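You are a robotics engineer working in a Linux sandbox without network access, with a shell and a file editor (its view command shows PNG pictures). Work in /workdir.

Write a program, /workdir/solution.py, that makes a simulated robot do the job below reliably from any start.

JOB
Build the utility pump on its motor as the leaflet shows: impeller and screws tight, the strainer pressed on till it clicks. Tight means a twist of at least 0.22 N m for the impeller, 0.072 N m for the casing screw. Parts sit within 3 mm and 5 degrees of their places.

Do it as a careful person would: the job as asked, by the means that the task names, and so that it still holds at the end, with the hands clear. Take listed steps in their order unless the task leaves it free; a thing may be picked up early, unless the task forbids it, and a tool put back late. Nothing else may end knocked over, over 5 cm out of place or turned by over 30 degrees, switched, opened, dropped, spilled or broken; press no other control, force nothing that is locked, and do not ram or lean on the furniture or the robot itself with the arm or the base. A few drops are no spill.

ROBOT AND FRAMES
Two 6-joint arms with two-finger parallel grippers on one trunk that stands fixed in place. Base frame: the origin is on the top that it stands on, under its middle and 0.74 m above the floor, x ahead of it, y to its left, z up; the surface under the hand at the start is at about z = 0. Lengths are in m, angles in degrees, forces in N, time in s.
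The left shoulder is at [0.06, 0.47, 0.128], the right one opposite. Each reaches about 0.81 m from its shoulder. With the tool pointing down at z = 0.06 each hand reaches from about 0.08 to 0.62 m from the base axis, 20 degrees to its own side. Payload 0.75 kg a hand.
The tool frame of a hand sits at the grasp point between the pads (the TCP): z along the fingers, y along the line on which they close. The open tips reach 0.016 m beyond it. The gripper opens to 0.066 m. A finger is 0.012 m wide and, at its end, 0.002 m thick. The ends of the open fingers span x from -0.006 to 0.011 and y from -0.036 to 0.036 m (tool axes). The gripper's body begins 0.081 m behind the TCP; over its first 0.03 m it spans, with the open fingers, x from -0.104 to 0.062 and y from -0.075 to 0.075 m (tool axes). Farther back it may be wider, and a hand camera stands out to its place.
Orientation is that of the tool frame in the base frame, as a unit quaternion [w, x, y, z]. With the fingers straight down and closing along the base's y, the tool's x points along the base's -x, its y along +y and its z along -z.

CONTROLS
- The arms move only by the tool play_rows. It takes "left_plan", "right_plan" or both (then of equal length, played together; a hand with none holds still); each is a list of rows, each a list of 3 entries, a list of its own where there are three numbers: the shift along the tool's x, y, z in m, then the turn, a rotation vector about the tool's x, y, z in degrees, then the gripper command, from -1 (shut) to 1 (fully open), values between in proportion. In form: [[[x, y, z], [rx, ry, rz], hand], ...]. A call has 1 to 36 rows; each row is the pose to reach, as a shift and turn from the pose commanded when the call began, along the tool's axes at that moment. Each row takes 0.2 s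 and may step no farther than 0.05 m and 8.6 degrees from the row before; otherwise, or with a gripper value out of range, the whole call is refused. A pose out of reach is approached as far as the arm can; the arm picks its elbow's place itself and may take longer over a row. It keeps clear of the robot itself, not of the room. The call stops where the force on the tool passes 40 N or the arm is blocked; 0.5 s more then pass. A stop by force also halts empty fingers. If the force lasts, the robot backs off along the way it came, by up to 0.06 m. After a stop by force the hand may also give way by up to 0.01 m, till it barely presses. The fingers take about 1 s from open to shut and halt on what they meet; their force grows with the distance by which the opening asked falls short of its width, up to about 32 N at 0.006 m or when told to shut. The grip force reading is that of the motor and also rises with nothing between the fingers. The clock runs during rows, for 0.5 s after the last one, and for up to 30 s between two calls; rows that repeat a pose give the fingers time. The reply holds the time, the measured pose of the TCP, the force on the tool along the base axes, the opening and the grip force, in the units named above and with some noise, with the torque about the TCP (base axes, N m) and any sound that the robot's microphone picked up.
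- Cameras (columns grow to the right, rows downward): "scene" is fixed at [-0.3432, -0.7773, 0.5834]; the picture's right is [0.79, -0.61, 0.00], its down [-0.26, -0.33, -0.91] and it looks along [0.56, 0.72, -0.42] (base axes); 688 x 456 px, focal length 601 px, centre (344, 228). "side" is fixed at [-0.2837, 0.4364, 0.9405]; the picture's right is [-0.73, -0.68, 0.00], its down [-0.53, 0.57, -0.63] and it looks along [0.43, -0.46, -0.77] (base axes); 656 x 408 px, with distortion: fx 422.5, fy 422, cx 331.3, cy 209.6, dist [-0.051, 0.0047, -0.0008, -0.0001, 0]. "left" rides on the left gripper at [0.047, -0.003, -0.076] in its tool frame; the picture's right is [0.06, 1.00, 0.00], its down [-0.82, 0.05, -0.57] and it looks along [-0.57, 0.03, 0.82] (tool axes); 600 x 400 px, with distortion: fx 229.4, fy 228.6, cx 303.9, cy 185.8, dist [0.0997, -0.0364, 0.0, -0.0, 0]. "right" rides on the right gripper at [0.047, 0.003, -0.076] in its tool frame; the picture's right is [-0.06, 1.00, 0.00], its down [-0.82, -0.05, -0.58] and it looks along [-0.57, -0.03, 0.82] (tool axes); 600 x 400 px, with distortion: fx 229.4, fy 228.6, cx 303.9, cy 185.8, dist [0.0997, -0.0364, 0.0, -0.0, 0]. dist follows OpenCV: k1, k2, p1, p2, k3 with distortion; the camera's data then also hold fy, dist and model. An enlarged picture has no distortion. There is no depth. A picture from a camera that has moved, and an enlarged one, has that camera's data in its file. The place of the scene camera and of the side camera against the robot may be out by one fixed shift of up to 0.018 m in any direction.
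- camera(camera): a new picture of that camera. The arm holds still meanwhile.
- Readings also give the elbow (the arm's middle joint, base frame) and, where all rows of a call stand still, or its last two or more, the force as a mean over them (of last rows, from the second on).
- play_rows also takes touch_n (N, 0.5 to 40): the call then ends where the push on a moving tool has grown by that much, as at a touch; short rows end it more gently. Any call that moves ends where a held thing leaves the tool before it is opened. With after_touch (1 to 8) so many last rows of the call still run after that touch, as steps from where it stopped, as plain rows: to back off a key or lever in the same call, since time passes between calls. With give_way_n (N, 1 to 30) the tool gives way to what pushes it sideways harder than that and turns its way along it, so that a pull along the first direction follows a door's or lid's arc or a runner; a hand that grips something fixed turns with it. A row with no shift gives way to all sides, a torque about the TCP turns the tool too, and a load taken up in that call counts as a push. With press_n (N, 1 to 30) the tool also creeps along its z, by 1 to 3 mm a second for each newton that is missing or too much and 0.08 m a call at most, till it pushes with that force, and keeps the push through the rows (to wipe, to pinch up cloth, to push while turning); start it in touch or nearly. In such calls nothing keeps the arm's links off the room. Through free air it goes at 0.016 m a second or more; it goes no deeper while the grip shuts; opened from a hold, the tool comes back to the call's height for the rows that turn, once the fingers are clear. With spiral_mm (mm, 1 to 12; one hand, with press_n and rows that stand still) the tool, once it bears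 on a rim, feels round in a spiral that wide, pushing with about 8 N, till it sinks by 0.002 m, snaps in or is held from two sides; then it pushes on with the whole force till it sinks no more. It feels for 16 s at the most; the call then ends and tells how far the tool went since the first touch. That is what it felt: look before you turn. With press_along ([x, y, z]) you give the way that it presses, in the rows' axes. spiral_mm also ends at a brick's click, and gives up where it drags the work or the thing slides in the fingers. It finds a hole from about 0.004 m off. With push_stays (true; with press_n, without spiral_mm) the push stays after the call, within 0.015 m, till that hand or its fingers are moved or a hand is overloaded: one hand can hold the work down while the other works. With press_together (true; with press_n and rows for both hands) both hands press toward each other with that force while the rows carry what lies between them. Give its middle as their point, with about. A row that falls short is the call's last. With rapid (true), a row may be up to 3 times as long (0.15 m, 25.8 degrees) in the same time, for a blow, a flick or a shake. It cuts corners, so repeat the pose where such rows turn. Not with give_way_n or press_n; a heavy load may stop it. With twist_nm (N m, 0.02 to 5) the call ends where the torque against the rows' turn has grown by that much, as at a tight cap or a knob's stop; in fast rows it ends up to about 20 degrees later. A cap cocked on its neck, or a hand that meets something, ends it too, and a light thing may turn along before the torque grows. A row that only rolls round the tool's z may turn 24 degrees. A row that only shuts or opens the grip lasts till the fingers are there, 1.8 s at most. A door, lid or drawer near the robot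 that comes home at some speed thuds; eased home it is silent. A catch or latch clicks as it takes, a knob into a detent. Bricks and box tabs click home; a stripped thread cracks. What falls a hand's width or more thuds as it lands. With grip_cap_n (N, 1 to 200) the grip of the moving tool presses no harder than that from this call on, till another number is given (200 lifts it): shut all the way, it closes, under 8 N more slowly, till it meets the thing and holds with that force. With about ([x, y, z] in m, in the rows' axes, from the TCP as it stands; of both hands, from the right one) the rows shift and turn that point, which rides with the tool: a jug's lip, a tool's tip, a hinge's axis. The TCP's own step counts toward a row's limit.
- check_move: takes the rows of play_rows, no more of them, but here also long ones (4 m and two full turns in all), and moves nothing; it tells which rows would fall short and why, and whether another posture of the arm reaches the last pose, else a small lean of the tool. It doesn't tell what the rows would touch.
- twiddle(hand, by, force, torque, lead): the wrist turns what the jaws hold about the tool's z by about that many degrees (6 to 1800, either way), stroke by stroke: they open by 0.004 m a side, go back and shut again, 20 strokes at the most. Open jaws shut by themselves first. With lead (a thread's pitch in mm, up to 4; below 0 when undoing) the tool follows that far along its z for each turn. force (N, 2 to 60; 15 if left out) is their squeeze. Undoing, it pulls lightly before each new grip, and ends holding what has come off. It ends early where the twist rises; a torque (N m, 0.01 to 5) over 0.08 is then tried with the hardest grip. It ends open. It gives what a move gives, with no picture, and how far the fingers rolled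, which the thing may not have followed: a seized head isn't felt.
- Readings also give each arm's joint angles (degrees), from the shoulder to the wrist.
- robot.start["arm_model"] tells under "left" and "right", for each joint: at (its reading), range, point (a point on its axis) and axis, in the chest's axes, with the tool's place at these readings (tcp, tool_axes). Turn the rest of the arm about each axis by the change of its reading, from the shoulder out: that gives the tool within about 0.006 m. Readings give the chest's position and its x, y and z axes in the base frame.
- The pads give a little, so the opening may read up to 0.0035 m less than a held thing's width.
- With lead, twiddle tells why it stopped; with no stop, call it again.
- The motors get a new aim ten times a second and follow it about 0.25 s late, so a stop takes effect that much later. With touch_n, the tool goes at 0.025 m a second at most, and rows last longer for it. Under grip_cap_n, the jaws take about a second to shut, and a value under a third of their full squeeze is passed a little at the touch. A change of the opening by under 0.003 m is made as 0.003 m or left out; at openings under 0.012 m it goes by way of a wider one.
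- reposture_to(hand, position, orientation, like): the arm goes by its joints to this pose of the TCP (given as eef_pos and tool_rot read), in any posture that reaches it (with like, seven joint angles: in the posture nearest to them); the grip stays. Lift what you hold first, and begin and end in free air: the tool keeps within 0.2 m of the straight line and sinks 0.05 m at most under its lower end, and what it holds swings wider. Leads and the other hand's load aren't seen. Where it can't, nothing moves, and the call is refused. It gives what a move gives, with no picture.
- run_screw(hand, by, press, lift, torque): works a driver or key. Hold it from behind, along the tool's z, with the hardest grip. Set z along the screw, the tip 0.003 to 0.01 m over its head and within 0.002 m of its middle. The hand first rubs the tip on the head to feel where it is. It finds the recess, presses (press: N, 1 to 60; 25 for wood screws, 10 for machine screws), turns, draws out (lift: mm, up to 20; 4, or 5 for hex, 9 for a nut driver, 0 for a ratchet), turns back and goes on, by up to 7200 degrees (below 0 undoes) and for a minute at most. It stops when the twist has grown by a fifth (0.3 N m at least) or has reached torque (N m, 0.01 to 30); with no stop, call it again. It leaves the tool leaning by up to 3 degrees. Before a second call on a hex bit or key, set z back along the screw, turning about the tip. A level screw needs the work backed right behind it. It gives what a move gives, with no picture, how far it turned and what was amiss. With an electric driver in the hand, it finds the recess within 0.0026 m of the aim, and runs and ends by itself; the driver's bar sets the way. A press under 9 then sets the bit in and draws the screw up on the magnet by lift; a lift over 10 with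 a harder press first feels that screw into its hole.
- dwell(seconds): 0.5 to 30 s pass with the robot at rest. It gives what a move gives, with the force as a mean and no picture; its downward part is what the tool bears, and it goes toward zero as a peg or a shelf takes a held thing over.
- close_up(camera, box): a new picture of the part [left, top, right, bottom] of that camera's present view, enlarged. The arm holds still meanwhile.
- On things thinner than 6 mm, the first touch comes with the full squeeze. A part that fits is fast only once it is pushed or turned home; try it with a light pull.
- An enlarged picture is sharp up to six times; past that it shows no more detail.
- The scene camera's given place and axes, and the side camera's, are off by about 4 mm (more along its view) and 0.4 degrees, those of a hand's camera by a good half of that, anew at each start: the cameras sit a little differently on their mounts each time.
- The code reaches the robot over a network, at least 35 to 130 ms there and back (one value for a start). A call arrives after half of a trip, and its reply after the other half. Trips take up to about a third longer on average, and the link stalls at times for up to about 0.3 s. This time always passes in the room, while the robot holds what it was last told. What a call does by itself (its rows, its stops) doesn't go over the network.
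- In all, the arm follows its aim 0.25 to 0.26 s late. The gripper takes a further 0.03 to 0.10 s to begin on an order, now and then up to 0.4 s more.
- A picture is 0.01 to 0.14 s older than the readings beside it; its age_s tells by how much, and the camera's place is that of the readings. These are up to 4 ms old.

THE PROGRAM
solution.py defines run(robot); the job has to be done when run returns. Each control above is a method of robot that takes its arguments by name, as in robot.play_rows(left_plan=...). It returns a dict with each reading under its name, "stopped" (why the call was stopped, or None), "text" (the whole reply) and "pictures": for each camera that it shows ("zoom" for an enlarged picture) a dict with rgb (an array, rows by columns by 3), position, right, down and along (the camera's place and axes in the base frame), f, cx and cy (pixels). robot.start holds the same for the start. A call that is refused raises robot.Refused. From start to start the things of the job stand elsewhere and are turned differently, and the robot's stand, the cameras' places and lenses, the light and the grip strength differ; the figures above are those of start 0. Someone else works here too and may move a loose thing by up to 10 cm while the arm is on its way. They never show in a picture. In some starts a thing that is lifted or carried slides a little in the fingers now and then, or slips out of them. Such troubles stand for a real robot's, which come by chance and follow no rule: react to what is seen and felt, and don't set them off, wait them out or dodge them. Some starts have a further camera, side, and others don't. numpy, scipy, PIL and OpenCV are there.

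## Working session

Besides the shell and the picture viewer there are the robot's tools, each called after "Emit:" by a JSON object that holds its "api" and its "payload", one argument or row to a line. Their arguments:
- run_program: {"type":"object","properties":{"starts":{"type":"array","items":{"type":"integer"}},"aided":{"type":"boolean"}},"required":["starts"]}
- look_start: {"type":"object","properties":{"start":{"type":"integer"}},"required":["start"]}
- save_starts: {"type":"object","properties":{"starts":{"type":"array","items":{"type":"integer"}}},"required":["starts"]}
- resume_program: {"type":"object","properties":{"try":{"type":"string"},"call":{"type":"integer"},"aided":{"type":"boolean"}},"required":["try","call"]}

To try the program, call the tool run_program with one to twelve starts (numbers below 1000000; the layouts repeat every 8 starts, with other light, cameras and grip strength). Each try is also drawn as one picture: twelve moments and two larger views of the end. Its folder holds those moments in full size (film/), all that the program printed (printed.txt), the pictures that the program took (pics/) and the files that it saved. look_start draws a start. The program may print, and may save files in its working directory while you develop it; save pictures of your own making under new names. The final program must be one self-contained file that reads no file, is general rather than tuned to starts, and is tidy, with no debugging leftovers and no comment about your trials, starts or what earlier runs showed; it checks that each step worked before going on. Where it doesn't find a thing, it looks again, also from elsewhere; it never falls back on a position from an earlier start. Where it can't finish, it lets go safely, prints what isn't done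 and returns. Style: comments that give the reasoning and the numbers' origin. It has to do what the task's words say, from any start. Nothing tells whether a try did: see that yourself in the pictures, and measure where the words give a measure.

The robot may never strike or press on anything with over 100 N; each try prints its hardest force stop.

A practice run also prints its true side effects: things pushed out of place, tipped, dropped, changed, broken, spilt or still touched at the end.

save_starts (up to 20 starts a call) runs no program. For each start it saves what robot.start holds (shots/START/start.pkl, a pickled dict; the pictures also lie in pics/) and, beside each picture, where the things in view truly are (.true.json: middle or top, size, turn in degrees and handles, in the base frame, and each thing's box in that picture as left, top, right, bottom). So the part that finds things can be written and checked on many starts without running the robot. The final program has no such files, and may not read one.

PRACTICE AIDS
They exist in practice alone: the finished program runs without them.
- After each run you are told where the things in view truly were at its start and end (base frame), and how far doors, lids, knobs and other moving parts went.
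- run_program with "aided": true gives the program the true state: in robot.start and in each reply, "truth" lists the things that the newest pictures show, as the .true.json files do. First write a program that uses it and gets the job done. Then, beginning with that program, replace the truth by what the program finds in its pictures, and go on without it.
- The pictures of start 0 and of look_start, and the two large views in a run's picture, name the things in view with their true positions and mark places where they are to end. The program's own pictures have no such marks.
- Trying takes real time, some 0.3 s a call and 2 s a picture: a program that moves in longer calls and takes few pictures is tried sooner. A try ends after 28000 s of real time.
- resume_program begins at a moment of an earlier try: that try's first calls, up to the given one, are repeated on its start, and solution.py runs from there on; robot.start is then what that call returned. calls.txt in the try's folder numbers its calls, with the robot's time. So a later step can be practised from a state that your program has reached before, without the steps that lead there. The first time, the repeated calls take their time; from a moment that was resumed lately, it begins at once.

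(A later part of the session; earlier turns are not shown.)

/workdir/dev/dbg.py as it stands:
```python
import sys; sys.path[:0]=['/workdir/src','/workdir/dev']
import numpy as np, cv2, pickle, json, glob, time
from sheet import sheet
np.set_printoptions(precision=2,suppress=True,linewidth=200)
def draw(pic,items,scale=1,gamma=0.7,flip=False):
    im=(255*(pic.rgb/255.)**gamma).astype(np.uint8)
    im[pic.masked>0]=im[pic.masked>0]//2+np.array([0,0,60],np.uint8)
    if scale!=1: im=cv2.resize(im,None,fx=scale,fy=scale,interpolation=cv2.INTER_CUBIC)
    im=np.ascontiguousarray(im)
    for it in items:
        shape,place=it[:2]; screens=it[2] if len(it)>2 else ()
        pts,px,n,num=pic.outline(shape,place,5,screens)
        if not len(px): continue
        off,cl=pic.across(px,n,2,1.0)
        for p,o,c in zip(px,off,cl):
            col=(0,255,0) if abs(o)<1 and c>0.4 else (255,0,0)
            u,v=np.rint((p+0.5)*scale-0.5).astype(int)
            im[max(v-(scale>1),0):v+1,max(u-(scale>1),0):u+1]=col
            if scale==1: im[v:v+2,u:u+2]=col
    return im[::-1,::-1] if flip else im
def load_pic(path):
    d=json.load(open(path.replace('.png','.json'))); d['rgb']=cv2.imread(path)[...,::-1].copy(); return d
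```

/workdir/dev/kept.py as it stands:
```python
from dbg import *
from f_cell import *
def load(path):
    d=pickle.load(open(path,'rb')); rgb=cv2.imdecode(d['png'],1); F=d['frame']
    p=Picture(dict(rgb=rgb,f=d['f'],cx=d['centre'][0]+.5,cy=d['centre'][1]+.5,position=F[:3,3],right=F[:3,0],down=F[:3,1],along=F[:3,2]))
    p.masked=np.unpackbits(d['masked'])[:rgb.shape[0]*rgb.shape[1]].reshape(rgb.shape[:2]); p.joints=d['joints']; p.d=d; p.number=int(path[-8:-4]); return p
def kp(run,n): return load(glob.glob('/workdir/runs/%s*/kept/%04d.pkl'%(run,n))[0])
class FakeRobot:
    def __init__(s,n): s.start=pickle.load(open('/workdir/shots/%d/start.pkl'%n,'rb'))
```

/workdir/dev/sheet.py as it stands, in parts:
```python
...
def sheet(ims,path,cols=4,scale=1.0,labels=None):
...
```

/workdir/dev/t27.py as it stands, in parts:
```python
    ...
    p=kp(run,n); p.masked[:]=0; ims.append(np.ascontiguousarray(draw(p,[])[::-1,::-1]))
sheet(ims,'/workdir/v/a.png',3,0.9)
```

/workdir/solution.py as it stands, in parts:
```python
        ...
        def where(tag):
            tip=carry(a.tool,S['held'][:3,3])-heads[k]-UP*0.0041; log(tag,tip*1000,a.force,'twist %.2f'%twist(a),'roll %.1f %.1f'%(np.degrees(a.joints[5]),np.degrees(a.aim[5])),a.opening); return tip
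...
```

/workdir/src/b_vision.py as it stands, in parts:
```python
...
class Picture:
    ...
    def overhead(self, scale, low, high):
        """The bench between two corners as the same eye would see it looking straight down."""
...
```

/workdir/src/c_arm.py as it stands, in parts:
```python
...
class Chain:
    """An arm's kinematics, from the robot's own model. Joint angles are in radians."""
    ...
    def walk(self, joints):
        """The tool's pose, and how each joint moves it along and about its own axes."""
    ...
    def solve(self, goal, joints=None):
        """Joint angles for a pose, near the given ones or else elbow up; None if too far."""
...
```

```bash
cd /workdir; cat > dev/t28.py <<'EOF'
import numpy as np,re,sys
np.set_printoptions(precision=2,suppress=True,linewidth=200)
M={int(l.split()[0]):np.array(l.split()[3:],float) for l in open('/workdir/runs/045_start15/moves.txt')}
rows={}
for l in open('/workdir/runs/045_start15/log.txt'):
    m=re.match(r'\[(\d+) \d+s\] (over|pressed|rolled|risen|===)',l)
    if m and int(m[1])<626:
        if m[2]=='===': ear=l.split()[4]; continue
        v=M[int(m[1])]; rows.setdefault((ear,m[2]),[]).append(np.r_[v[:6]-v[6:12],v[6:11]])
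for k,v in rows.items(): v=np.array(v); print(k,v.mean(0)[:6],v.std(0)[:6],v.mean(0)[6:])
EOF
python3 dev/t28.py; grep locate runs/045_start15/log.txt | sed -n 4,30p | cut -c1-60
```

```text
('2', 'over') [ 0.04 -1.68  0.07  1.03 -0.17  0.32] [0.03 0.09 0.17 0.06 0.16 0.1 ] [80.56 20.85 60.09 -1.12 98.02]
('2', 'pressed') [-0.05 -0.83  0.13  1.08  0.07  0.19] [0.06 0.11 0.14 0.08 0.13 0.2 ] [80.65 20.31 62.36 -1.17 96.13]
('2', 'rolled') [-0.01 -0.89  0.04  1.17  0.31  0.37] [0.04 0.1  0.2  0.07 0.21 0.12] [80.7  20.31 62.39 -1.26 95.99]
('2', 'risen') [-0.03 -0.41 -0.76  1.04 -0.15 -0.1 ] [0.05 0.12 0.23 0.07 0.22 0.06] [ 80.73  20.58  57.95  -1.13 100.73]
('1', 'over') [ 0.07 -2.01  0.11  0.94 -0.29  0.51] [0.04 0.19 0.32 0.07 0.26 0.08] [82.18 31.43 44.   -1.09 91.38]
('1', 'pressed') [-0.03 -1.05  0.23  0.97  0.42  0.3 ] [0.02 0.16 0.22 0.06 0.19 0.19] [82.28 30.54 46.88 -1.12 89.22]
('1', 'rolled') [-0.17 -0.96  0.24  1.03  0.21  0.29] [0.07 0.11 0.13 0.11 0.41 0.1 ] [82.58 29.86 47.94 -1.22 88.94]
('1', 'risen') [-0.17 -0.64 -0.58  0.98 -0.36 -0.09] [0.05 0.17 0.35 0.12 0.26 0.1 ] [82.58 31.07 41.68 -1.15 94.2 ]
('0', 'over') [ 0.05 -1.88  0.41  0.96 -0.38  0.46] [0.06 0.23 0.28 0.08 0.24 0.06] [71.42 30.38 45.7  -1.08 95.75]
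('0', 'pressed') [-0.05 -1.05  0.56  0.95  0.12  0.32] [0.06 0.22 0.11 0.08 0.14 0.09] [71.52 29.62 48.52 -1.08 93.59]
('0', 'rolled') [-0.12 -0.95  0.32  0.91  0.16  0.44] [0.07 0.19 0.28 0.18 0.36 0.1 ] [71.57 29.58 48.67 -1.04 93.59]
('0', 'risen') [-0.11 -0.63 -0.36  0.92 -0.29 -0.07] [0.08 0.23 0.56 0.08 0.4  0.11] [71.56 30.71 42.43 -1.04 98.88]
[458 576s]   locate 0.70 122 [-0.31  0.32 -0.04] [0.01 0.01 
[465 589s]   locate 0.75 123 [-0.28 -0.23 -0.04] [ 0.  0. -0
[473 603s]   locate 0.74 123 [ 0.1   0.12 -0.05] [-0.  0. -0
[480 615s]   locate 0.74 123 [ 0.15 -0.17 -0.01] [-0.  0.  0
[488 629s]   locate 0.75 123 [-0.08  0.22 -0.05] [ 0.    0.0
[495 642s]   locate 0.73 123 [-0.08 -0.29 -0.  ] [-0.01  0. 
[503 656s]   locate 0.75 99 [-0.58 -0.33 -3.52] [-0.02  0.03
[513 668s]   locate 0.54 111 [-0.85 -0.23  0.  ] [-0.01  0. 
[521 682s]   locate 0.63 124 [0.29 0.16 0.01] [ 0.    0.01 -
[528 695s]   locate 0.63 123 [-0.38 -0.11  0.03] [-0.    0.0
[535 707s]   locate 0.66 124 [ 0.36 -0.03  0.04] [0.01 0.02 
[542 720s]   locate 0.62 124 [-0.32  0.09  0.05] [-0.    0.0
[549 732s]   locate 0.63 124 [-0.08 -0.19  0.06] [0.   0.02 
[556 744s]   locate 0.62 124 [0.51 0.25 3.68] [-0.01  0.   -
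[566 761s]   locate 0.64 126 [-0.83 -0.26  0.02] [-0.    0.0
[573 773s]   locate 0.71 121 [-0.02  0.31  0.02] [-0.01  0.0
[585 795s]   locate 0.72 123 [ 0.32 -0.08 -0.01] [-0.01  0.0
[593 809s]   locate 0.70 123 [-0.16 -0.02 -0.01] [-0.01  0.0
[601 824s]   locate 0.70 121 [-0.03  0.13  0.05] [-0.    0.0
[608 836s]   locate 0.67 121 [ 0.01 -0.22  0.05] [0.   0.02 
[618 854s]   locate 0.68 123 [-0.23  0.27  0.05] [-0.    0.0
[629 872s]   locate 0.74 96 [0.02 0.21 0.11] [-0.01  0.02 -0
[635 879s]   locate 0.74 99 [ 0.06 -0.34  0.14] [-0.02  0.03
[642 887s]   locate 0.74 98 [0.11 0.24 0.14] [-0.02  0.02  0
[649 896s]   locate 0.70 99 [-0.18 -0.24  0.12] [-0.02  0.02
[659 908s]   locate 0.57 116 [-0.3  -0.13 -3.62] [ 0.    0.0
[668 920s]   locate 0.55 108 [0.23 0.27 3.48] [-0.01  0.02  
```

```bash
cd /workdir; ls runs/*/moves.txt | tr '\n' ' '; cat > dev/t29.py <<'EOF'
import sys; sys.path[:0]=['/workdir/src','/workdir/dev']
from kept import *
import re
r=FakeRobot(15); ch={n:Chain(r.start,n) for n in ('left','right')}
data={'left':[],'right':[]}
for run in ('019','024','025','026','028','029','031','045'):
    d=glob.glob('/workdir/runs/%s*'%run)[0]
    if not os.path.exists(d+'/moves.txt'): continue
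    M={int(l.split()[0]):(l.split()[1],np.array(l.split()[3:],float)) for l in open(d+'/moves.txt')}
    for l in open(d+'/log.txt'):
        m=re.match(r'\[(\d+) \d+s\]   land',l)
        if m and int(m[1]) in M:
            n,v=M[int(m[1])]; q=np.radians(v[6:12]); F,mv=ch[n].walk(q); down=-F[2,:3]
            s=np.linalg.solve(mv,np.r_[down,0,0,0])*0.012; sg=np.where(s<np.radians(-0.1),-1,1)
            data[n].append((int(run),v[:6]-v[6:12],sg,mv[:3].T@down))
for n,D in data.items():
    runs=sorted({d[0] for d in D}); print(n,len(D),runs)
    for j in range(6):
        X=np.array([[d[2][j],d[3][j]]+[d[0]==k for k in runs] for d in D],float); y=np.array([d[1][j] for d in D])
        w=np.linalg.solve(X.T@X+1e-4*np.eye(X.shape[1]),X.T@y); print(j,w.round(2),'res %.2f'%np.std(y-X@w),'signs',X[:,0].mean().round(2),'lever',X[:,1].mean().round(2),X[:,1].std().round(3))
EOF
sed -i '1a import os' dev/t29.py; python3 dev/t29.py; cp runs/031_start15/solution.py /tmp/sol031.py 2>/dev/null; ls runs/031_start15
```

```text
runs/028_start15/moves.txt runs/029_start15/moves.txt runs/030_start15/moves.txt runs/031_start15/moves.txt runs/032_start15/moves.txt runs/033_start15/moves.txt runs/034_start15/moves.txt runs/035_start15/moves.txt runs/036_start15/moves.txt runs/037_start15/moves.txt runs/038_start15/moves.txt runs/039_start15/moves.txt runs/040_start15/moves.txt runs/041_start15/moves.txt runs/042_start15/moves.txt runs/043_start15/moves.txt runs/044_start15/moves.txt runs/045_start15/moves.txt left 1 [31]
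0 [0.16 0.   0.16] res 0.00 signs 1.0 lever 0.0 0.0
1 [-0.13 -0.05 -0.13] res 0.00 signs 1.0 lever 0.4 0.0
2 [-0.09 -0.03 -0.09] res 0.00 signs 1.0 lever 0.3 0.0
3 [0.04 0.   0.04] res 0.00 signs 1.0 lever 0.0 0.0
4 [ 0. -0. -0.] res 0.00 signs -1.0 lever 0.01 0.0
5 [0.19 0.   0.19] res 0.00 signs 1.0 lever 0.0 0.0
right 104 [28, 29, 45]
0 [ 0.11  0.    0.12  0.05 -0.06] res 0.11 signs 1.0 lever -0.0 0.0
1 [ 0.53 -3.1   0.24  0.52  0.21] res 0.18 signs -0.77 lever 0.49 0.081
2 [-0.65  3.37 -0.07 -0.42 -0.16] res 0.31 signs 1.0 lever 0.32 0.026
3 [-0.37 -2.12  1.44  1.43  1.37] res 0.13 signs 0.98 lever 0.0 0.001
4 [ 0.24 -2.5  -0.14 -0.05 -0.05] res 0.24 signs -1.0 lever 0.03 0.025
5 [ 0.26 -0.64  0.02  0.09  0.14] res 0.22 signs 1.0 lever 0.0 0.0
calls.txt
ck_nearly.pkl
ck_turned.pkl
film
film.png
kept
log.txt
moves.txt
pics
printed.txt
seen
solution.py
```

```bash
cd /workdir; for r in 019 021 025 026 029 031; do echo "#### $r"; tail -n +3 runs/${r}_start15/solution.py; done
```

```text
#### 019
def run(robot):
    robot=Spy(robot); c=restore(robot,'015','cal'); L,R=c.arms; a=L
    for part,foot in ((SEAT,0),(SEAL,0.010)):
        held=take(c,a,part,0.005)
        out=c.outward(a,c.motor[:3,3])
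        c.travel(a,[over(c,a,held,0.05,out)]); c.read_motor(a)
        a.land(over(c,a,held,SHAFT_TOP+0.004,out),held[:3,3],0.0006); c.read_motor(a)
        seen=c.locate(a,part.shape,a.tool@held,0.035,0.004,HELD); log('part over motor',(inverse(c.motor)@seen.place)[:3,3]*1000)
        axis=over(c,a,held,foot,out)
        def lean_on(force,ahead,seconds):
            z=max(rel(c,a,held)[2]*MM-ahead,foot); q=a.joints_for(shift(z=z-foot)@axis); goal=q+a.lead+a.strain(q,force); n=round(seconds/0.2)
            a.play([a.aim+(goal-a.aim)*min(1,(i+1)/n) for i in range(n+2)]); log('push',force,rel(c,a,held),a.force,a.torque)
        force=0; last=99
        for i in range(20):
            lean_on(force,0.006,0.6); z=rel(c,a,held)[2]
            if last-z<2.5:
                if z<foot*1000+1 and force>=10 or force>=30: break
                force+=5
            last=z
        c.locate(a,part.shape,a.tool@held,0.05,0.004,HELD)
        lean_on(-3,0,0.6)
        a.open_to(2*part.radius+0.012); del c.loads[a.name]; log('opened',rel(c,a,held),a.force); a.rise(0.04); c.read_motor(a)
        seen=c.locate(a,part.shape,c.motor@shift(z=foot),0.05); log('placed',(inverse(c.motor)@seen.place)[:3,3]*1000,tr(robot,part))
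        c.built.append((part.shape,shift(z=foot)))
    save(c,'seals')
    part=IMPELLER
    held=take(c,a,part,0.0015,np.zeros(3))
    c.travel(a,[over(c,a,held,0.06,out)]); c.read_motor(a)
    a.land(over(c,a,held,SHAFT_TOP+0.004,out),held[:3,3],0.0006); c.read_motor(a)
    seen=c.locate(a,part.shape,a.tool@held,0.07,0.004,HELD); log('part over motor',(inverse(c.motor)@seen.place)[:3,3]*1000)
    F0=a.force[2]
    for i in range(16):
        a.sink(0.002); log('sink',rel(c,a,held),a.force)
        if a.force[2]-F0>6: break
    c.locate(a,part.shape,a.tool@held,0.07,0.004,HELD)
    save(c,'imp')
#### 021
def run(robot):
    robot=Spy(robot); c=restore(robot,'019','imp'); L,R=c.arms; a=L; part=IMPELLER; I=np.eye(4)
    def st(t): log(t,'j5 %.1f aim %.1f twist %.2f'%(np.degrees(a.joints[5]),np.degrees(a.aim[5]),twist(a)),rel(c,a,I)[:5],a.force,'%.4f'%a.opening,a.reply[a.name+'_gripper_force'])
    a.sink(-0.006); st('begin')
    roll(a,-120,12); st('first')
    a.open_to(0.066); a.rise(0.02); a.anchor(); del c.loads['left']; c.read_motor(a); see_on_motor(c,a,part,0.026)
    out=c.outward(a,c.motor[:3,3])
    a.land(hand_pose(c.motor[:3,3]+UP*0.055,out+90)); a.sink_to(0.1+0.022+0.016); st('landed')
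    for k in range(14):
        a.open_to(0,grip_cap_n=15); st('shut')
        ok=roll(a,-90,12,twist_nm=0.1); st('stroke')
        if not ok: break
        if k%2: see_on_motor(c,a,part,0.024)
        a.open_to(0.066); roll(a,90)
    see_on_motor(c,a,part,0.022)
    save(c,'snug')
    for k in range(30):
        roll(a,np.degrees(a.aim[5])-3); st('step')
    see_on_motor(c,a,part,0.022)
#### 025
def run(robot):
    robot=Spy(robot); c=restore(robot,'024','gasket'); L,R=c.arms; a=L; I=np.eye(4); part=GASKET
    M=c.motor[:3,3]; out=c.outward(a,M)
    for h,side in ((out,90),(out,-90)):
        g=grip_pose(M+polar(0.047,h+side,0.0036),h,0)
        c.travel(a,[shift(z=0.045)@g],grip=-1); a.land(shift(z=0.014)@g,within=0.0007)
        push_down(c,a,g,0.1036,20)
        a.rise(0.05); c.travel(a,[a.view(M,0.2,out,0,17)],grip=1); c.read_motor(a); see_on_motor(c,a,part,0.003,0.125)
    c.travel(a,[hand_pose((0.22,0.3,0.25),-45)])
    save(c,'gasket')
    a=R; out=c.outward(a,M)
    for lean in (0,10,20,30):
        log(lean,[round(a.room(grip_pose(M+UP*z,out,lean))) for z in (0.037,0.06,0.08,0.1)])
#### 026
def run(robot):
    robot=Spy(robot); c=restore(robot,'025','gasket'); L,R=c.arms; a=R; I=np.eye(4); part=CASING
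    M=c.motor[:3,3]; P=c.places[part][:3,3]; out=c.outward(a,P)
    c.travel(a,[a.view(P+UP*0.03,0.22,out,0,17)],grip=1)
    seen=c.locate(a,part.shape,c.places[part],0.17,0.02,(0.005,0.005,0.003,.5,.5,4),range(-20,21,5),middle=0.03); c.places[part]=upright(seen.place)
    h=c.outward(a,M)-bearing(c.motor[:3,0])+bearing(seen.place[:3,0])
    held=take(c,a,part,0.038,width=0.0376,headings=[h-out])
    def goal(z): return c.motor@shift(z=z)@inverse(held)
    c.travel(a,[goal(0.055)]); c.read_motor(a)
    def again():
        seen=c.locate(a,part.shape,a.tool@held,0.15,0.004,(0.002,0.002,0.004,3,3,2),middle=0.025); h=inverse(a.tool)@seen.place; log('held',h[:3,3]*1000,np.degrees(h[:2,2]),bearing(h[:3,0])); return h
    held=again(); c.loads[a.name]=(part,held)
    a.land(goal(0.036),held[:3,3],0.0008); c.read_motor(a); held=again()
    a.land(goal(0.016),held[:3,3],0.0006); log('low',rel(c,a,held)); again()
    save(c,'caselow',held=held)
    push_down(c,a,goal(0.0036),0.1036,25,held[:3,3],least=15); log('down',rel(c,a,held)); again()
    a.open_to(0.055); del c.loads[a.name]; a.rise(0.03)
    for dh in (-40,40):
        c.travel(a,[a.view(M+UP*0.02,0.22,c.outward(a,M)+dh,l,17) for l in (20,30)],grip=1)
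        seen=c.locate(a,part.shape,c.motor@shift(z=0.004),0.17,0.004,(0.002,0.002,0.004,2,2,2),middle=0.015)
        T=inverse(c.motor)@seen.place; log('on motor',T[:3,3]*1000,np.degrees(T[:2,2]),'%.2f'%bearing(T[:3,0]),tr(c.robot,part))
    c.built.append((part.shape,shift(z=0.0036))); c.built_top=0.054
    save(c,'casing')
#### 029
def run(robot):
    robot=Spy(robot); c=restore(robot,'028','in1'); L,R=c.arms; a=R; Es=c.extra['Es']; a.note(robot.start)
    ears=[carry(c.motor,(*np.array(e)*MM,0.0388)) for e in EARS]
    for k,ear,lean in ((1,0,16),(0,1,24)):
        held=pick_screw(c,a,k,lean)
        Es.append(insert_screw(c,a,held,ears[ear],c.outward(a,ears[ear]),lean)); a.sink(-0.03,0.01)
        log(tr(robot,'casing screw'))
        save(c,'in%d'%len(Es),Es=Es)
    c.travel(a,[a.view(c.motor[:3,3]+UP*0.04,0.22,c.outward(a,c.motor[:3,3]),l,17) for l in (20,30)],grip=1)
    seen=c.locate(a,CASING.shape,c.motor@shift(z=0.004),0.15,0.004,(0.002,0.002,0.004,2,2,2),middle=0.03)
    T=inverse(c.motor)@seen.place; log('on motor',T[:3,3]*1000,np.degrees(T[:2,2]),'%.2f'%bearing(T[:3,0]))
    c.travel(a,[hand_pose((0.22,-0.3,0.25),0)])
    save(c,'inall',Es=Es)
#### 031
def run(robot):
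    robot=Spy(robot); c=restore(robot,'029','inall'); L,R=c.arms; a=L; Es=c.extra['Es']
    for x in c.arms: x.note(robot.start)
    E=carry(c.motor,(*np.array(EARS[1])*MM,0.0388)); P=np.array([0.003,0,TIPS])
    a.grip=2*0.02/OPENING-1
    c.travel(a,[at_roll(a,E+UP*(TIPS+0.03),90)])
    s=ear_screw(c,a,E,0.0062); log('head',(s.place[:3,3]-E)*1000); S=s.place[:3,3].copy(); S[2]=E[2]
    g=at_roll(a,S+UP*(TIPS+0.014),90); g=g@shift(x=-0.003)
    a.land(g,P,0.0008); a.sink_to(E[2]+0.0055,P)
    def st(tag): log(tag,'S in tool',carry(inverse(a.tool),S)[:2]*1000,'z %.2f'%((carry(a.tool,P)-E)[2]*1000),'lag %.2f twist %.3f'%(np.degrees(a.aim[5]-a.joints[5]),twist(a)),'open %.1f %.0f'%(a.opening*1000,a.reply[a.name+'_gripper_force']),a.force)
    z=0.0062; e5=np.eye(6)[5]
    for k in range(20):
        want=S+UP*max(z-0.001,0.001)
        for i in range(5):
            e,dq=correct(a,want,P,90); et=e@a.tool[:3,:3]
            if abs(et[0])<0.0018 and abs(et[1])<0.0018 and -0.001<e[2]<(0.002 if z>0.003 else 0.0008): break
            a.play([a.aim+dq-e5*0.06,a.aim+dq,a.aim+dq]); st(' fix')
        if k%3==0 or k>13:
            s=ear_screw(c,a,E,z); log('head',(s.place[:3,3]-E)*1000,'expected %.1f'%(z*1000),tr(robot,'casing screw')[:1]); S[:2]=s.place[:2,3]
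        if k==13: save(c,'nearly',E=E,S=S)
        a.open_to(0,grip_cap_n=200); st('shut %d'%k)
        if a.opening<0.006: break
        ok=roll(a,-90,twist_nm=0.1); st('turned'); z=max(0,z-0.0004)
        if not ok: break
        a.open_to(0.0135); roll(a,90); st('back')
    s=ear_screw(c,a,E,z); log('head',(s.place[:3,3]-E)*1000,tr(robot,'casing screw')[:1])
    save(c,'turned',E=E,S=S)
```

```bash
cd /workdir; for r in 012_start16 024_start15; do echo "#### $r"; tail -n +2 runs/${r}/solution.py; done; grep -v -e calibration -e '  land' runs/031_start15/log.txt | cut -c1-170 | sed -n '1,12p;40,60p'
```

```text
#### 012_start16
from f_cell import *
from a_log import Spy
import pickle,traceback
def run(robot):
    robot=Spy(robot); c=Cell(robot); L,R=c.arms
    for a in c.arms: log(c.read_fingers(a))
    c.find_motor(L)
    for a,s in ((L,1),(R,-1)):
        c.calibrate(a)
        for x,y,h in ((0.25,0.1,-90),(0.25,0.25,-90),(0.25,0.4,-90),(0.1,0.25,0),(0.2,0.2,0),(0.2,0.3,0),(0.1,0.22,-90),(0.22,0.42,0)):
            try: c.travel(a,[hand_pose((x,y*s,z),h*s,l) for z,l in ((0.29,0),(0.26,0),(0.29,15))])
            except Trouble as e: log(e); continue
            p=a.snap(); show(p,[],'survey')
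        c.travel(a,[c.homes[a.name]])
#### 024_start15
from exp import *
def run(robot):
    robot=Spy(robot); c=restore(robot,'021','snug'); L,R=c.arms; a=L; I=np.eye(4)
    a.open_to(0.066); a.rise(0.04); a.anchor(); c.built.append((IMPELLER.shape,shift(z=0.022))); c.built_top=0.034
    part=GASKET; P=c.places[part][:3,3]; out=c.outward(a,P)
    c.travel(a,[a.view(P,0.2,out,0,17)],grip=1)
    seen=c.locate(a,part.shape,c.places[part],0.14,0.02); c.places[part]=upright(seen.place)
    rails=c.locate(a,RAILS,seen.place,0.14,0.003,(0.001,0.001,0.001,.1,.1,3),range(0,180,3),picture=seen.picture,screens=[(part.shape,seen.place)])
    yaw=bearing(rails.place[:3,0]); log('rails',yaw)
    held=take(c,a,part,-0.004,off=lambda place,h:polar(0.0462,h+90),width=-0.006,headings=[wrap(yaw-out,90)])
    out=c.outward(a,c.motor[:3,3])
    c.travel(a,[over(c,a,held,0.05,out)]); c.read_motor(a)
    seen=c.locate(a,part.shape,a.tool@held,0.13,0.004,(0.002,0.002,0.004,5,5,.1)); held=inverse(a.tool)@seen.place; log('held',held[:3,3]*1000,held[:3,2]); c.loads['left']=(part,held)
    a.land(over(c,a,held,0.022,out),held[:3,3],0.0006); c.read_motor(a)
    seen=c.locate(a,part.shape,a.tool@held,0.13,0.004,HELD); log('part over motor',(inverse(c.motor)@seen.place)[:3,3]*1000)
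    a.sink_to(0.1+0.0105,(0,0,TIPS)); log('low',rel(c,a,held),a.force)
    c.locate(a,part.shape,a.tool@held,0.13,0.004,HELD)
    a.open_to(0.013); del c.loads['left']; log('opened',rel(c,a,held),a.force,a.opening); a.rise(0.05)
    c.travel(a,[a.view(c.motor[:3,3],0.2,out,0,17)],grip=1); c.read_motor(a)
    see_on_motor(c,a,part,0.001,0.125)
    c.built.append((part.shape,I))
    c.travel(a,[hand_pose((0.22,0.3,0.25),-45)])
    save(c,'gasket')
[440 552s]   locate 0.59 347 [ 0.17 -0.6   0.3 ] [ 0.14  0.18 -0.  ]
[440 552s] head [ 0.17 -0.6   6.5 ]
[444 555s]   locate 0.50 414 [ 0.14 -0.7  -0.2 ] [ 0.22  0.21 -0.  ]
[444 555s] head [ 0.14 -0.7   6.  ] expected 6.2 [(array([142.,  79., 124.]), -87.0, 0)]
[445 557s] shut 0 S in tool [2.28 0.52] z 4.66 lag 0.38 twist -0.030 open 7.7 33 [ 0.78 -0.29  4.87]
[446 560s] turned S in tool [ 1.68 -0.37] z 4.17 lag -0.51 twist 0.140 open 7.7 33 [-1.6  0.2  3.9]
[448 564s] back S in tool [-1.21 -0.62] z 2.63 lag 0.56 twist -0.110 open 13.9 0 [-0.8  1.   1.6]
[449 565s]  fix S in tool [ 2.53 -2.13] z 2.52 lag 0.27 twist -0.130 open 13.9 0 [-1.4  2.8  0.3]
[450 566s]  fix S in tool [ 3.5  -1.72] z 4.43 lag 0.50 twist -0.110 open 13.9 0 [-1.3  7.9 -1.9]
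[451 568s] shut 1 S in tool [3.74 0.57] z 4.28 lag 0.27 twist -0.070 open 7.7 33 [-1.53  6.3  -0.5 ]
[452 571s] turned S in tool [ 3.29 -0.16] z 4.07 lag -0.90 twist 0.078 open 7.7 33 [-3.8  3.2  0.6]
[454 575s] back S in tool [3.8  0.32] z 4.32 lag 0.71 twist -0.090 open 13.9 0 [-1.   0.5  0.2]
[486 631s] head [-0.12 -0.84  3.11] expected 2.6 [(array([142.,  79., 120.]), -162.0, 0)]
[487 632s] shut 9 S in tool [2.52 0.29] z 2.35 lag 0.43 twist -0.039 open 7.7 33 [-0.04 -4.58  2.26]
[488 635s] turned S in tool [ 1.75 -0.16] z 1.95 lag -0.51 twist 0.159 open 7.6 33 [-1.6 -7.3  0.9]
[490 639s] back S in tool [3.19 1.17] z 2.21 lag 0.49 twist -0.130 open 13.7 0 [ 0.5 -2.1 -0.2]
[491 640s]  fix S in tool [2.59 0.91] z 1.02 lag 0.61 twist -0.110 open 13.7 0 [ 1.3 -8.3  1.7]
[492 641s] shut 10 S in tool [2.46 0.48] z 1.03 lag 0.44 twist -0.080 open 7.9 33 [ 0.69 -6.67  1.64]
[493 645s] turned S in tool [ 1.51 -0.21] z 0.72 lag -0.67 twist 0.117 open 7.9 33 [-1.3 -5.2 -0.9]
[495 648s] back S in tool [2.7  0.28] z 0.82 lag 0.75 twist -0.100 open 13.9 0 [ 1.9 -9.5  2.6]
[496 649s] shut 11 S in tool [2.86 0.46] z 0.82 lag 0.08 twist -0.120 open 7.9 33 [ 1.44 -9.32  2.15]
[497 653s] turned S in tool [ 0.01 -0.31] z 0.73 lag -0.40 twist 0.140 open 7.7 33 [-1.5 -5.7 -0.5]
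[499 656s] back S in tool [ 2.9  -0.84] z 0.73 lag 0.76 twist -0.070 open 13.7 0 [-0.3 -3.7  0.2]
[500 656s]   locate 0.58 386 [-0.25 -0.75  0.14] [ 0.19  0.13 -0.  ]
[500 656s] head [-0.25 -0.75  1.54] expected 1.4 [(array([142.,  79., 119.]), 47.0, 0)]
[501 658s] shut 12 S in tool [3.07 0.23] z 1.21 lag 0.10 twist -0.070 open 7.4 32 [ 0.84 -5.32  0.6 ]
[502 661s] turned S in tool [-3.71 -0.83] z 1.37 lag -0.94 twist 0.220 open 7.0 33 [-0.3 -4.8 -0.2]
[504 664s] back S in tool [ 3.06 -0.7 ] z 1.14 lag 0.74 twist -0.110 open 14.0 0 [ 0.6 -4.1  1.1]
[504 664s] CHECKPOINT nearly call 504
[505 666s] shut 13 S in tool [3.2 0.5] z 1.09 lag 0.25 twist -0.070 open 7.6 33 [ 0.97 -6.06  0.14]
[506 669s] play_rows ['stopped in row 8 (left hand): the held thing left the tool; the commanded pose is now the measured one']
[506 669s] STOPPED stopped in row 8 (left hand): the held thing left the tool; the commanded pose is now the measured one [ 0.35 -0.87 -0.36  0.19 -0.2  -4.2 ] ['stopped 
[506 669s] turned S in tool [-7.95  0.44] z 1.48 lag 0.00 twist -0.139 open 0.0 26 [-0.4  2.8 -1. ]
```

```bash
cd /workdir; f(){ grep -v -e calibration -e '  land' runs/$1_start15/log.txt | sed 's/  */ /g' | cut -c1-$2; }; f 019 110 | sed -n '1,75p' | cut -d' ' -f3- ; echo; f 025 120 | cut -d' ' -f3-
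```

```text
locate 0.03 326 [ 9.63 18.79 -4.55] [ 0.01 0. -0. ]
[ 50.7 244.15 -4.55]
locate 0.69 448 [-0.87 1.49 0.15] [ 0.15 -0.19 0.02]
[ 9.69 165.69 0.15]
locate 0.63 553 [ 0.05 -0.1 -0.12] [-0.07 -0.24 -0. ]
[ 9.7 165.58 0.03]
at grasp [ 0.04 -0.48 -0.12] [-0.5 -2.1 4.3]
shut 0.0211 32.6 [ 0.63 -0.5 1.16] [ 0.46 -1.39 3.68]
locate 0.55 449 [-0.94 -0.22 -0.44] [1.82 0.72 0.01]
held [ 1.54 0.12 20.3 ] [-0.03 0.01 -1. ]
locate 0.53 506 [ 0.09 0.05 -0.07] [ 0.09 -1.01 0. ]
part over motor [-0.36 1.08 31.47]
push 0 [-0.34 0.29 26.64 -0.21 0.11 2.72] [ 1.94 -3.34 3.95] [ 0.19 -0.03 -0.14]
push 0 [ 0.13 -0.74 23.27 -0.24 0.6 2.64] [ 1.55 -1.97 3.78] [ 0.09 0.04 -0.1 ]
push 0 [ 0.1 -0.89 19.67 -0.24 0.6 2.64] [ 1.4 -2.37 4.12] [ 0.12 0.05 -0.11]
push 0 [ 0.21 -1.29 16.57 -0.32 0.52 2.64] [ 1.58 -2.35 4.83] [ 0.1 0.04 -0.07]
push 0 [ 0.29 -1.09 13.84 -0.33 0.68 2.64] [ 1.58 -3.96 5.07] [ 0.11 0. -0.07]
push 0 [ 0.31 -1.34 11.43 -0.41 0.75 2.64] [ 1.12 -3.01 4.54] [ 0.12 0.03 -0.05]
push 5 [ 0.54 -1.08 5.17 -0.14 0.36 2.79] [ 1.79 -4.35 5.28] [ 0.1 0.03 -0.05]
push 5 [ 0.72 -1.15 -0.14 0.03 0.37 2.86] [ 1.71 -3.37 7.29] [ 0.19 -0.03 -0.02]
push 5 [ 0.72 -1.15 -0.14 0.03 0.37 2.86] [ 1.98 -3.44 7.36] [ 0.23 0.02 -0.05]
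push 10 [ 0.71 -1.32 -0.66 0.02 0.53 3.02] [ 3.55 -9.42 12.31] [ 0.17 0.18 -0.07]
locate 0.41 355 [-0.61 0.76 0.03] [-0.53 -0.22 0. ]
push -3 [ 0.75 -1.28 -0.65 -0.06 0.45 3.11] [ 1.35 -1.65 -0.8 ] [-0.26 0.01 -0.1 ]
opened [ 0.26 0.4 -0.69 -0.03 -0.04 3.11] [ 1.02 -1.06 -0.38]
locate 0.36 453 [ 0.05 -0.61 -2.08] [ 0.78 0.04 -0. ]
placed [ 0.05 -0.61 -2.08] [(array([176., 30., 105.]), -74.0, 0)]
locate 0.60 436 [-7.74 -0.35 -1.57] [-0.2 0.09 -0. ]
[-45.75 166.19 -1.57]
locate 0.60 575 [0.1 0.32 0.7 ] [ 0.76 -0.21 0.01]
[-45.62 166.5 -0.87]
at grasp [-0.34 -0.4 0.24] [ 1. -2. 4.]
shut 0.0182 32.7 [-0.3 -0.54 1.63] [ 0.24 -1.33 2.68]
locate 0.63 443 [-0.75 -0.18 -0.05] [ 0.82 -0.2 0.01]
held [ 2.5 0.29 19.37] [-0.01 -0. -1. ]
locate 0.65 462 [ 0.07 -0.02 -0.4 ] [ 1.27 -0.38 -0. ]
part over motor [-0.7 1.03 31.69]
push 0 [-0.49 -0.36 26.3 0.09 0. 27.12] [ 1.02 -1.78 3.96] [ 0.15 0.07 -0.04]
push 0 [ 0.17 -1.19 25.14 -0.09 0.31 27.12] [ 2.26 -6.69 12.54] [ 0.25 0.09 -0.02]
push 5 [ 0.4 -1.33 24.87 -0.2 0.71 27.12] [ 1.73 -2.87 14.98] [ 0.25 0.06 -0.07]
push 10 [ 0.66 -1.33 24.66 -0.37 0.7 27.22] [ 1.57 -3.35 17.74] [ 0.23 0.1 -0.05]
push 15 [ 0.88 -1.2 20.4 -0.27 0.46 27.29] [ 1.41 -1.71 15.97] [ 0.07 0.1 -0.11]
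push 15 [ 0.77 -1.12 18.79 -0.27 0.46 27.29] [ 3.05 -6.18 21.9 ] [ 0.21 0.1 -0.07]
push 20 [ 0.83 -1.2 12.04 -0.08 0.15 27.37] [ 2.63 -7.06 19.26] [ 0.23 -0.04 -0.02]
push 20 [ 1. -1.53 9.03 -0.08 0.15 27.37] [ 2.58 -7.06 19.63] [ 0.27 0. -0.01]
push 20 [ 1. -1.53 9.03 -0.08 0.15 27.37] [ 2.63 -6.71 19.62] [ 0.3 0.01 -0.05]
locate 0.54 316 [-0.28 1.56 -0.5 ] [ 1.14 -0.43 -0. ]
push -3 [ 0.9 -1.53 9.03 -0.08 0.15 27.44] [ 1.73 -2.45 1.02] [-0.16 0.05 -0.1 ]
opened [ 0.14 -0.78 8.47 0.09 0. 27.43] [ 2.16 -5.92 2.08]
locate 0.45 422 [ 0.02 -0.93 -2.74] [ 0.32 -0.12 -0. ]
placed [ 0.02 -0.93 7.26] [(array([176., 30., 116.]), -62.0, 1)]
CHECKPOINT seals call 129
locate 0.72 956 [-7.38 2.95 2.92] [0.05 0.13 7.52]
[249.13 226.08 2.92]
locate 0.66 1042 [ 0.04 0.26 -0.43] [0.03 0.12 0.03]
[249.07 226.34 2.49]
at grasp [-1.66 -0.13 0.37] [ 2.1 -0.3 4.9]
shut 0.0545 32.9 [-1.69 -0.4 0.58] [ 0.87 -0.04 5.83]
locate 0.63 978 [ 0.07 -0.07 0.1 ] [-0.27 -0.04 -0.05]
held [ 0.87 0.38 17.01] [ 0. 0. -1.]
locate 0.36 1127 [ 0.74 -2.26 -3.38] [-2.87 -3.66 -0.06]
part over motor [-0.14 0.78 29.41]
sink [ 0.25 2.09 32.81 0.13 0.23 -3.73] [1.1 0.2 7. ]
sink [ 0.25 2.09 32.81 0.13 0.23 -3.73] [ 0.8 -1.6 10.2]
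sink [ 0.29 2.07 32.79 0.04 0.31 -3.73] [ 1.5 0.7 14.1]
sink [ 0.29 2.11 32.77 0.03 0.47 -3.73] [ 1.1 0.3 14.7]
locate 0.36 1128 [-0.1 -1.01 -3.33] [-2.97 -3.66 -0.01]
CHECKPOINT imp call 156

push 0 [ 0.37 -0.19 8.58] [ 1.63 -2.21 4.88] [ 0.15 0.09 -0.11]
push 0 [ 0.62 -0.59 7.93] [ 3.64 -5.78 11.9 ] [ 0.29 0.15 -0.12]
push 5 [ 1.34 -0.72 7.27] [ 1.16 1.17 12.75] [ 0.29 0.08 -0.15]
push 10 [ 0.86 0.38 -0.55] [ 2.48 -3.48 13.21] [ 0.26 0.12 -0.1 ]
push 10 [ 0.86 0.33 -0.57] [ 3.46 -5.15 15.37] [ 0.3 0.14 -0.11]
push -3 [ 0.86 0.34 -0.47] [0.52 0.16 3.72] [ 0.1 -0.08 0.12]
locate 0.57 915 [-0.01 -0.18 -0.75] [-0.9 2.46 0.01]
on motor [-0.01 -0.18 2.25] [2.46 0.9 ] -0.0 [(array([176., 30., 105.]), -164.0, 3)]
push 0 [-0.05 -0.58 9.12] [ 1.43 -2.63 3.91] [ 0.15 -0.05 -0.12]
push 0 [-0.21 -0.13 4.91] [ 0.84 -2.27 6.86] [ 0.23 0.01 -0.08]
push 0 [-0.3 -0.63 2.68] [ 1.3 -3.49 7.77] [ 0.19 0.05 -0.09]
push 5 [-0.44 -0.67 -0.02] [ 1.49 -4.34 11. ] [ 0.22 0.13 -0.08]
push 5 [-0.44 -0.66 0.08] [ 1.77 -4.7 10.88] [ 0.2 0.1 -0.07]
push 10 [-0.44 -0.67 -0.02] [ 1.05 0.82 11.93] [ 0.1 0.03 -0.09]
push -3 [-0.54 -0.32 0.1 ] [0.43 1.87 0.91] [ 0.09 0.03 -0.07]
locate 0.60 911 [ 0.37 -0.5 -1.74] [ 0.03 -1.69 -0. ]
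on motor [ 0.37 -0.5 1.26] [-1.69 -0.03] -0.0 [(array([176., 29., 104.]), -164.0, 2)]
CHECKPOINT gasket call 272
0 [26, 21, 15, 8]
10 [41, 37, 33, 28]
20 [52, 50, 47, 43]
30 [58, 59, 59, 55]
```

```bash
cd /workdir; python3 - <<'EOF'
import json,glob,numpy as np
for s in range(8):
    T={}
    for f in glob.glob('shots/%d/**/*.true.json'%s,recursive=True):
        d=json.load(open(f)); d=d if isinstance(d,list) else d.get('things',d)
        for t in d: T.setdefault(t['name'],t)
    l=T.get('leaflet'); 
    if s==0: print(l, list(T))
    c=np.array(l['centre'][:2]); a=np.radians(l['yaw']); n=np.array([-np.sin(a),np.cos(a)]); u=np.array([np.cos(a),np.sin(a)])
    print(s,c,l['yaw'],[(k[:8],round(-(np.array(t['centre'][:2])-c)@n,2),round((np.array(t['centre'][:2])-c)@u,2)) for k,t in T.items() if k!='leaflet' and -(np.array(t['centre'][:2])-c)@n<0.27])
EOF
```

```text
{'name': 'leaflet', 'centre': [0.408, 0.125, 0.133], 'size': [0.42, 0.193, 0.265], 'yaw': -85.0, 'tilt': 0, 'foot_top_z': [0.0, 0.265], 'box': [135, 108, 297, 305]} ['seal seat', 'shaft seal', 'casing gasket', 'volute casing', 'impeller', 'casing screw', 'inlet strainer', 'leaflet', 'gasket rest', 'stubby screwdriver', 'driver holder']
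0 [0.408 0.125] -85.0 [('casing g', np.float64(0.19), np.float64(-0.26)), ('volute c', np.float64(0.15), np.float64(0.34)), ('inlet st', np.float64(0.2), np.float64(0.5)), ('gasket r', np.float64(0.19), np.float64(-0.26))]Traceback (most recent call last):
  File "<stdin>", line 9, in <module>
TypeError: 'NoneType' object is not subscriptable
```

```bash
cd /workdir; cat > dev/truths.py <<'EOF'
import json,glob,numpy as np
def things(s):
    T={}
    for k in range(s%8,24,8):
      for f in glob.glob('/workdir/shots/%d/**/*.true.json'%k,recursive=True):
        d=json.load(open(f)); d=d if isinstance(d,list) else d.get('things',d)
        for t in d: T.setdefault(t['name'],t)
    return T
if __name__=='__main__':
  for s in range(8):
    T=things(s); l=T.get('leaflet')
    print(s,' '.join('%s(%d,%d,%d)'%(k.split()[-1][:6] if 'holder' not in k else k[:4]+'H',t['centre'][0]*1000,t['centre'][1]*1000,t['yaw']) for k,t in sorted(T.items())))
    if not l: continue
    c=np.array(l['centre'][:2]); a=np.radians(l['yaw']); n=np.array([-np.sin(a),np.cos(a)]); u=np.array([np.cos(a),np.sin(a)])
    print('    ',[(k[:8],int(-(np.array(t['centre'][:2])-c)@n*1000),int((np.array(t['centre'][:2])-c)@u*1000)) for k,t in T.items() if k!='leaflet' and -(np.array(t['centre'][:2])-c)@n<0.27])
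EOF
python3 dev/truths.py; ls start0/pics
```

```text
0 gasket(201,363,-90) screw(72,-126,-109) drivH(40,-302,-73) rest(201,363,-90) impell(110,167,-81) strain(256,-388,-78) leafle(408,125,-85) seat(115,262,-110) seal(4,246,-70) screwd(38,-299,97) casing(290,-226,-85)
     [('casing g', 185, -255), ('volute c', 148, 339), ('inlet st', 196, 497), ('gasket r', 185, -255)]
1 gasket(249,423,-83) screw(55,-118,-82) drivH(20,-313,-109) rest(249,423,-83) impell(261,263,-94) strain(196,-399,-112) seat(8,202,-55) seal(176,189,-99) screwd(20,-310,61) casing(189,-217,-84)
2 box(611,-420,-96) gasket(202,328,-91) screw(-7,-103,-58) drivH(27,-302,-93) rest(202,328,-91) impell(98,315,-79) strain(139,-339,-66) leafle(393,154,-90) seat(16,224,-117) seal(-83,243,-115) screwd(26,-298,78) casing(175,-173,-73)
     [('casing g', 191, -174), ('volute c', 218, 326), ('inlet st', 254, 493), ('gasket r', 191, -174), ('bearing ', -217, 574)]
3 gasket(202,353,-91) screw(41,-136,-55) drivH(64,-312,-118) rest(202,353,-91) impell(28,124,-103) strain(194,-350,-104) leafle(449,-73,-93) seat(17,243,-60) seal(64,308,-68) screwd(64,-308,52) casing(230,-197,-76)
     [('casing g', 268, -412), ('volute c', 212, 135), ('inlet st', 240, 289), ('gasket r', 268, -412)]
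4 gasket(268,395,-85) screw(38,-95,-108) drivH(65,-312,-83) rest(268,395,-85) impell(149,254,-116) strain(189,-363,-59) leafle(492,158,-105) seat(24,257,-53) seal(137,185,-53) screwd(63,-309,87) casing(294,-206,-81)
     [('volute c', 97, 402), ('inlet st', 157, 581)]
5 gasket(137,-291,116) screw(271,126,121) drivH(243,464,95) rest(137,-291,116) impell(32,-110,116) strain(175,374,74) screH(251,161,121) seat(197,-154,93) seal(112,-61,96) screwd(245,461,-95) casing(16,265,106)
6 gasket(265,391,-97) screw(93,-132,-113) drivH(39,-315,-89) rest(265,391,-97) impell(30,162,-52) strain(204,-348,-83) leafle(490,-71,-79) screH(77,-168,-113) seat(107,207,-118) seal(58,297,-61) screwd(37,-312,81) casing(233,-204,-71)
     [('casing g', 132, -496), ('gasket r', 132, -496)]
7 gasket(231,377,-128) screw(17,-115,-76) drivH(52,-287,-87) rest(231,377,-128) impell(257,225,-76) strain(228,-396,-61) leafle(476,140,-79) screH(27,-154,-76) seat(36,229,-107) seal(-38,166,-94) screwd(50,-284,83) casing(281,-207,-89)
     [('casing g', 195, -279), ('volute c', 257, 303), ('impeller', 198, -125), ('gasket r', 195, -279)]
000_left.json
000_left.png
000_right.json
000_right.png
000_scene.json
000_scene.png
000_side.json
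000_side.png
```

View /workdir/start0/pics/000_scene.png

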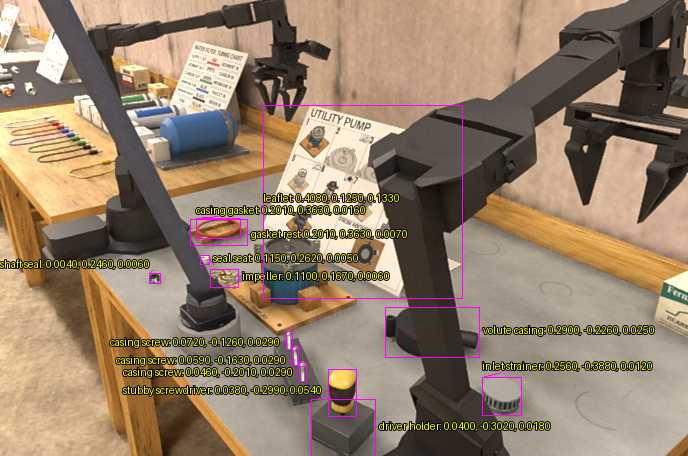

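```bash
cd /workdir; cat > dev/t30.py <<'EOF'
import sys; sys.path[:0]=['/workdir/src','/workdir/dev']
from kept import *
ims=[]
for f in sorted(glob.glob('/workdir/runs/012_start16/kept/*.pkl')):
    p=load(f)
    if p.f<260 and p.number>12:
        o=p.overhead(2*MM,BENCH_LOW,BENCH_HIGH); im=o.rgb.copy(); im[o.masked>0]//=4
        im=np.ascontiguousarray(im); e=p.frame[:3,3]; cv2.circle(im,(int((e[0]-BENCH_LOW[0])/.002),int((BENCH_HIGH[1]-e[1])/.002)),5,(255,0,255),-1); cv2.putText(im,'%d %s'%(p.number,p.d['hand']),(5,18),0,.6,(255,0,255),2); ims.append(im)
print(len(ims)); sheet(ims,'/workdir/v/a.png',8,0.55)
EOF
python3 dev/t30.py
```

```text
16
```

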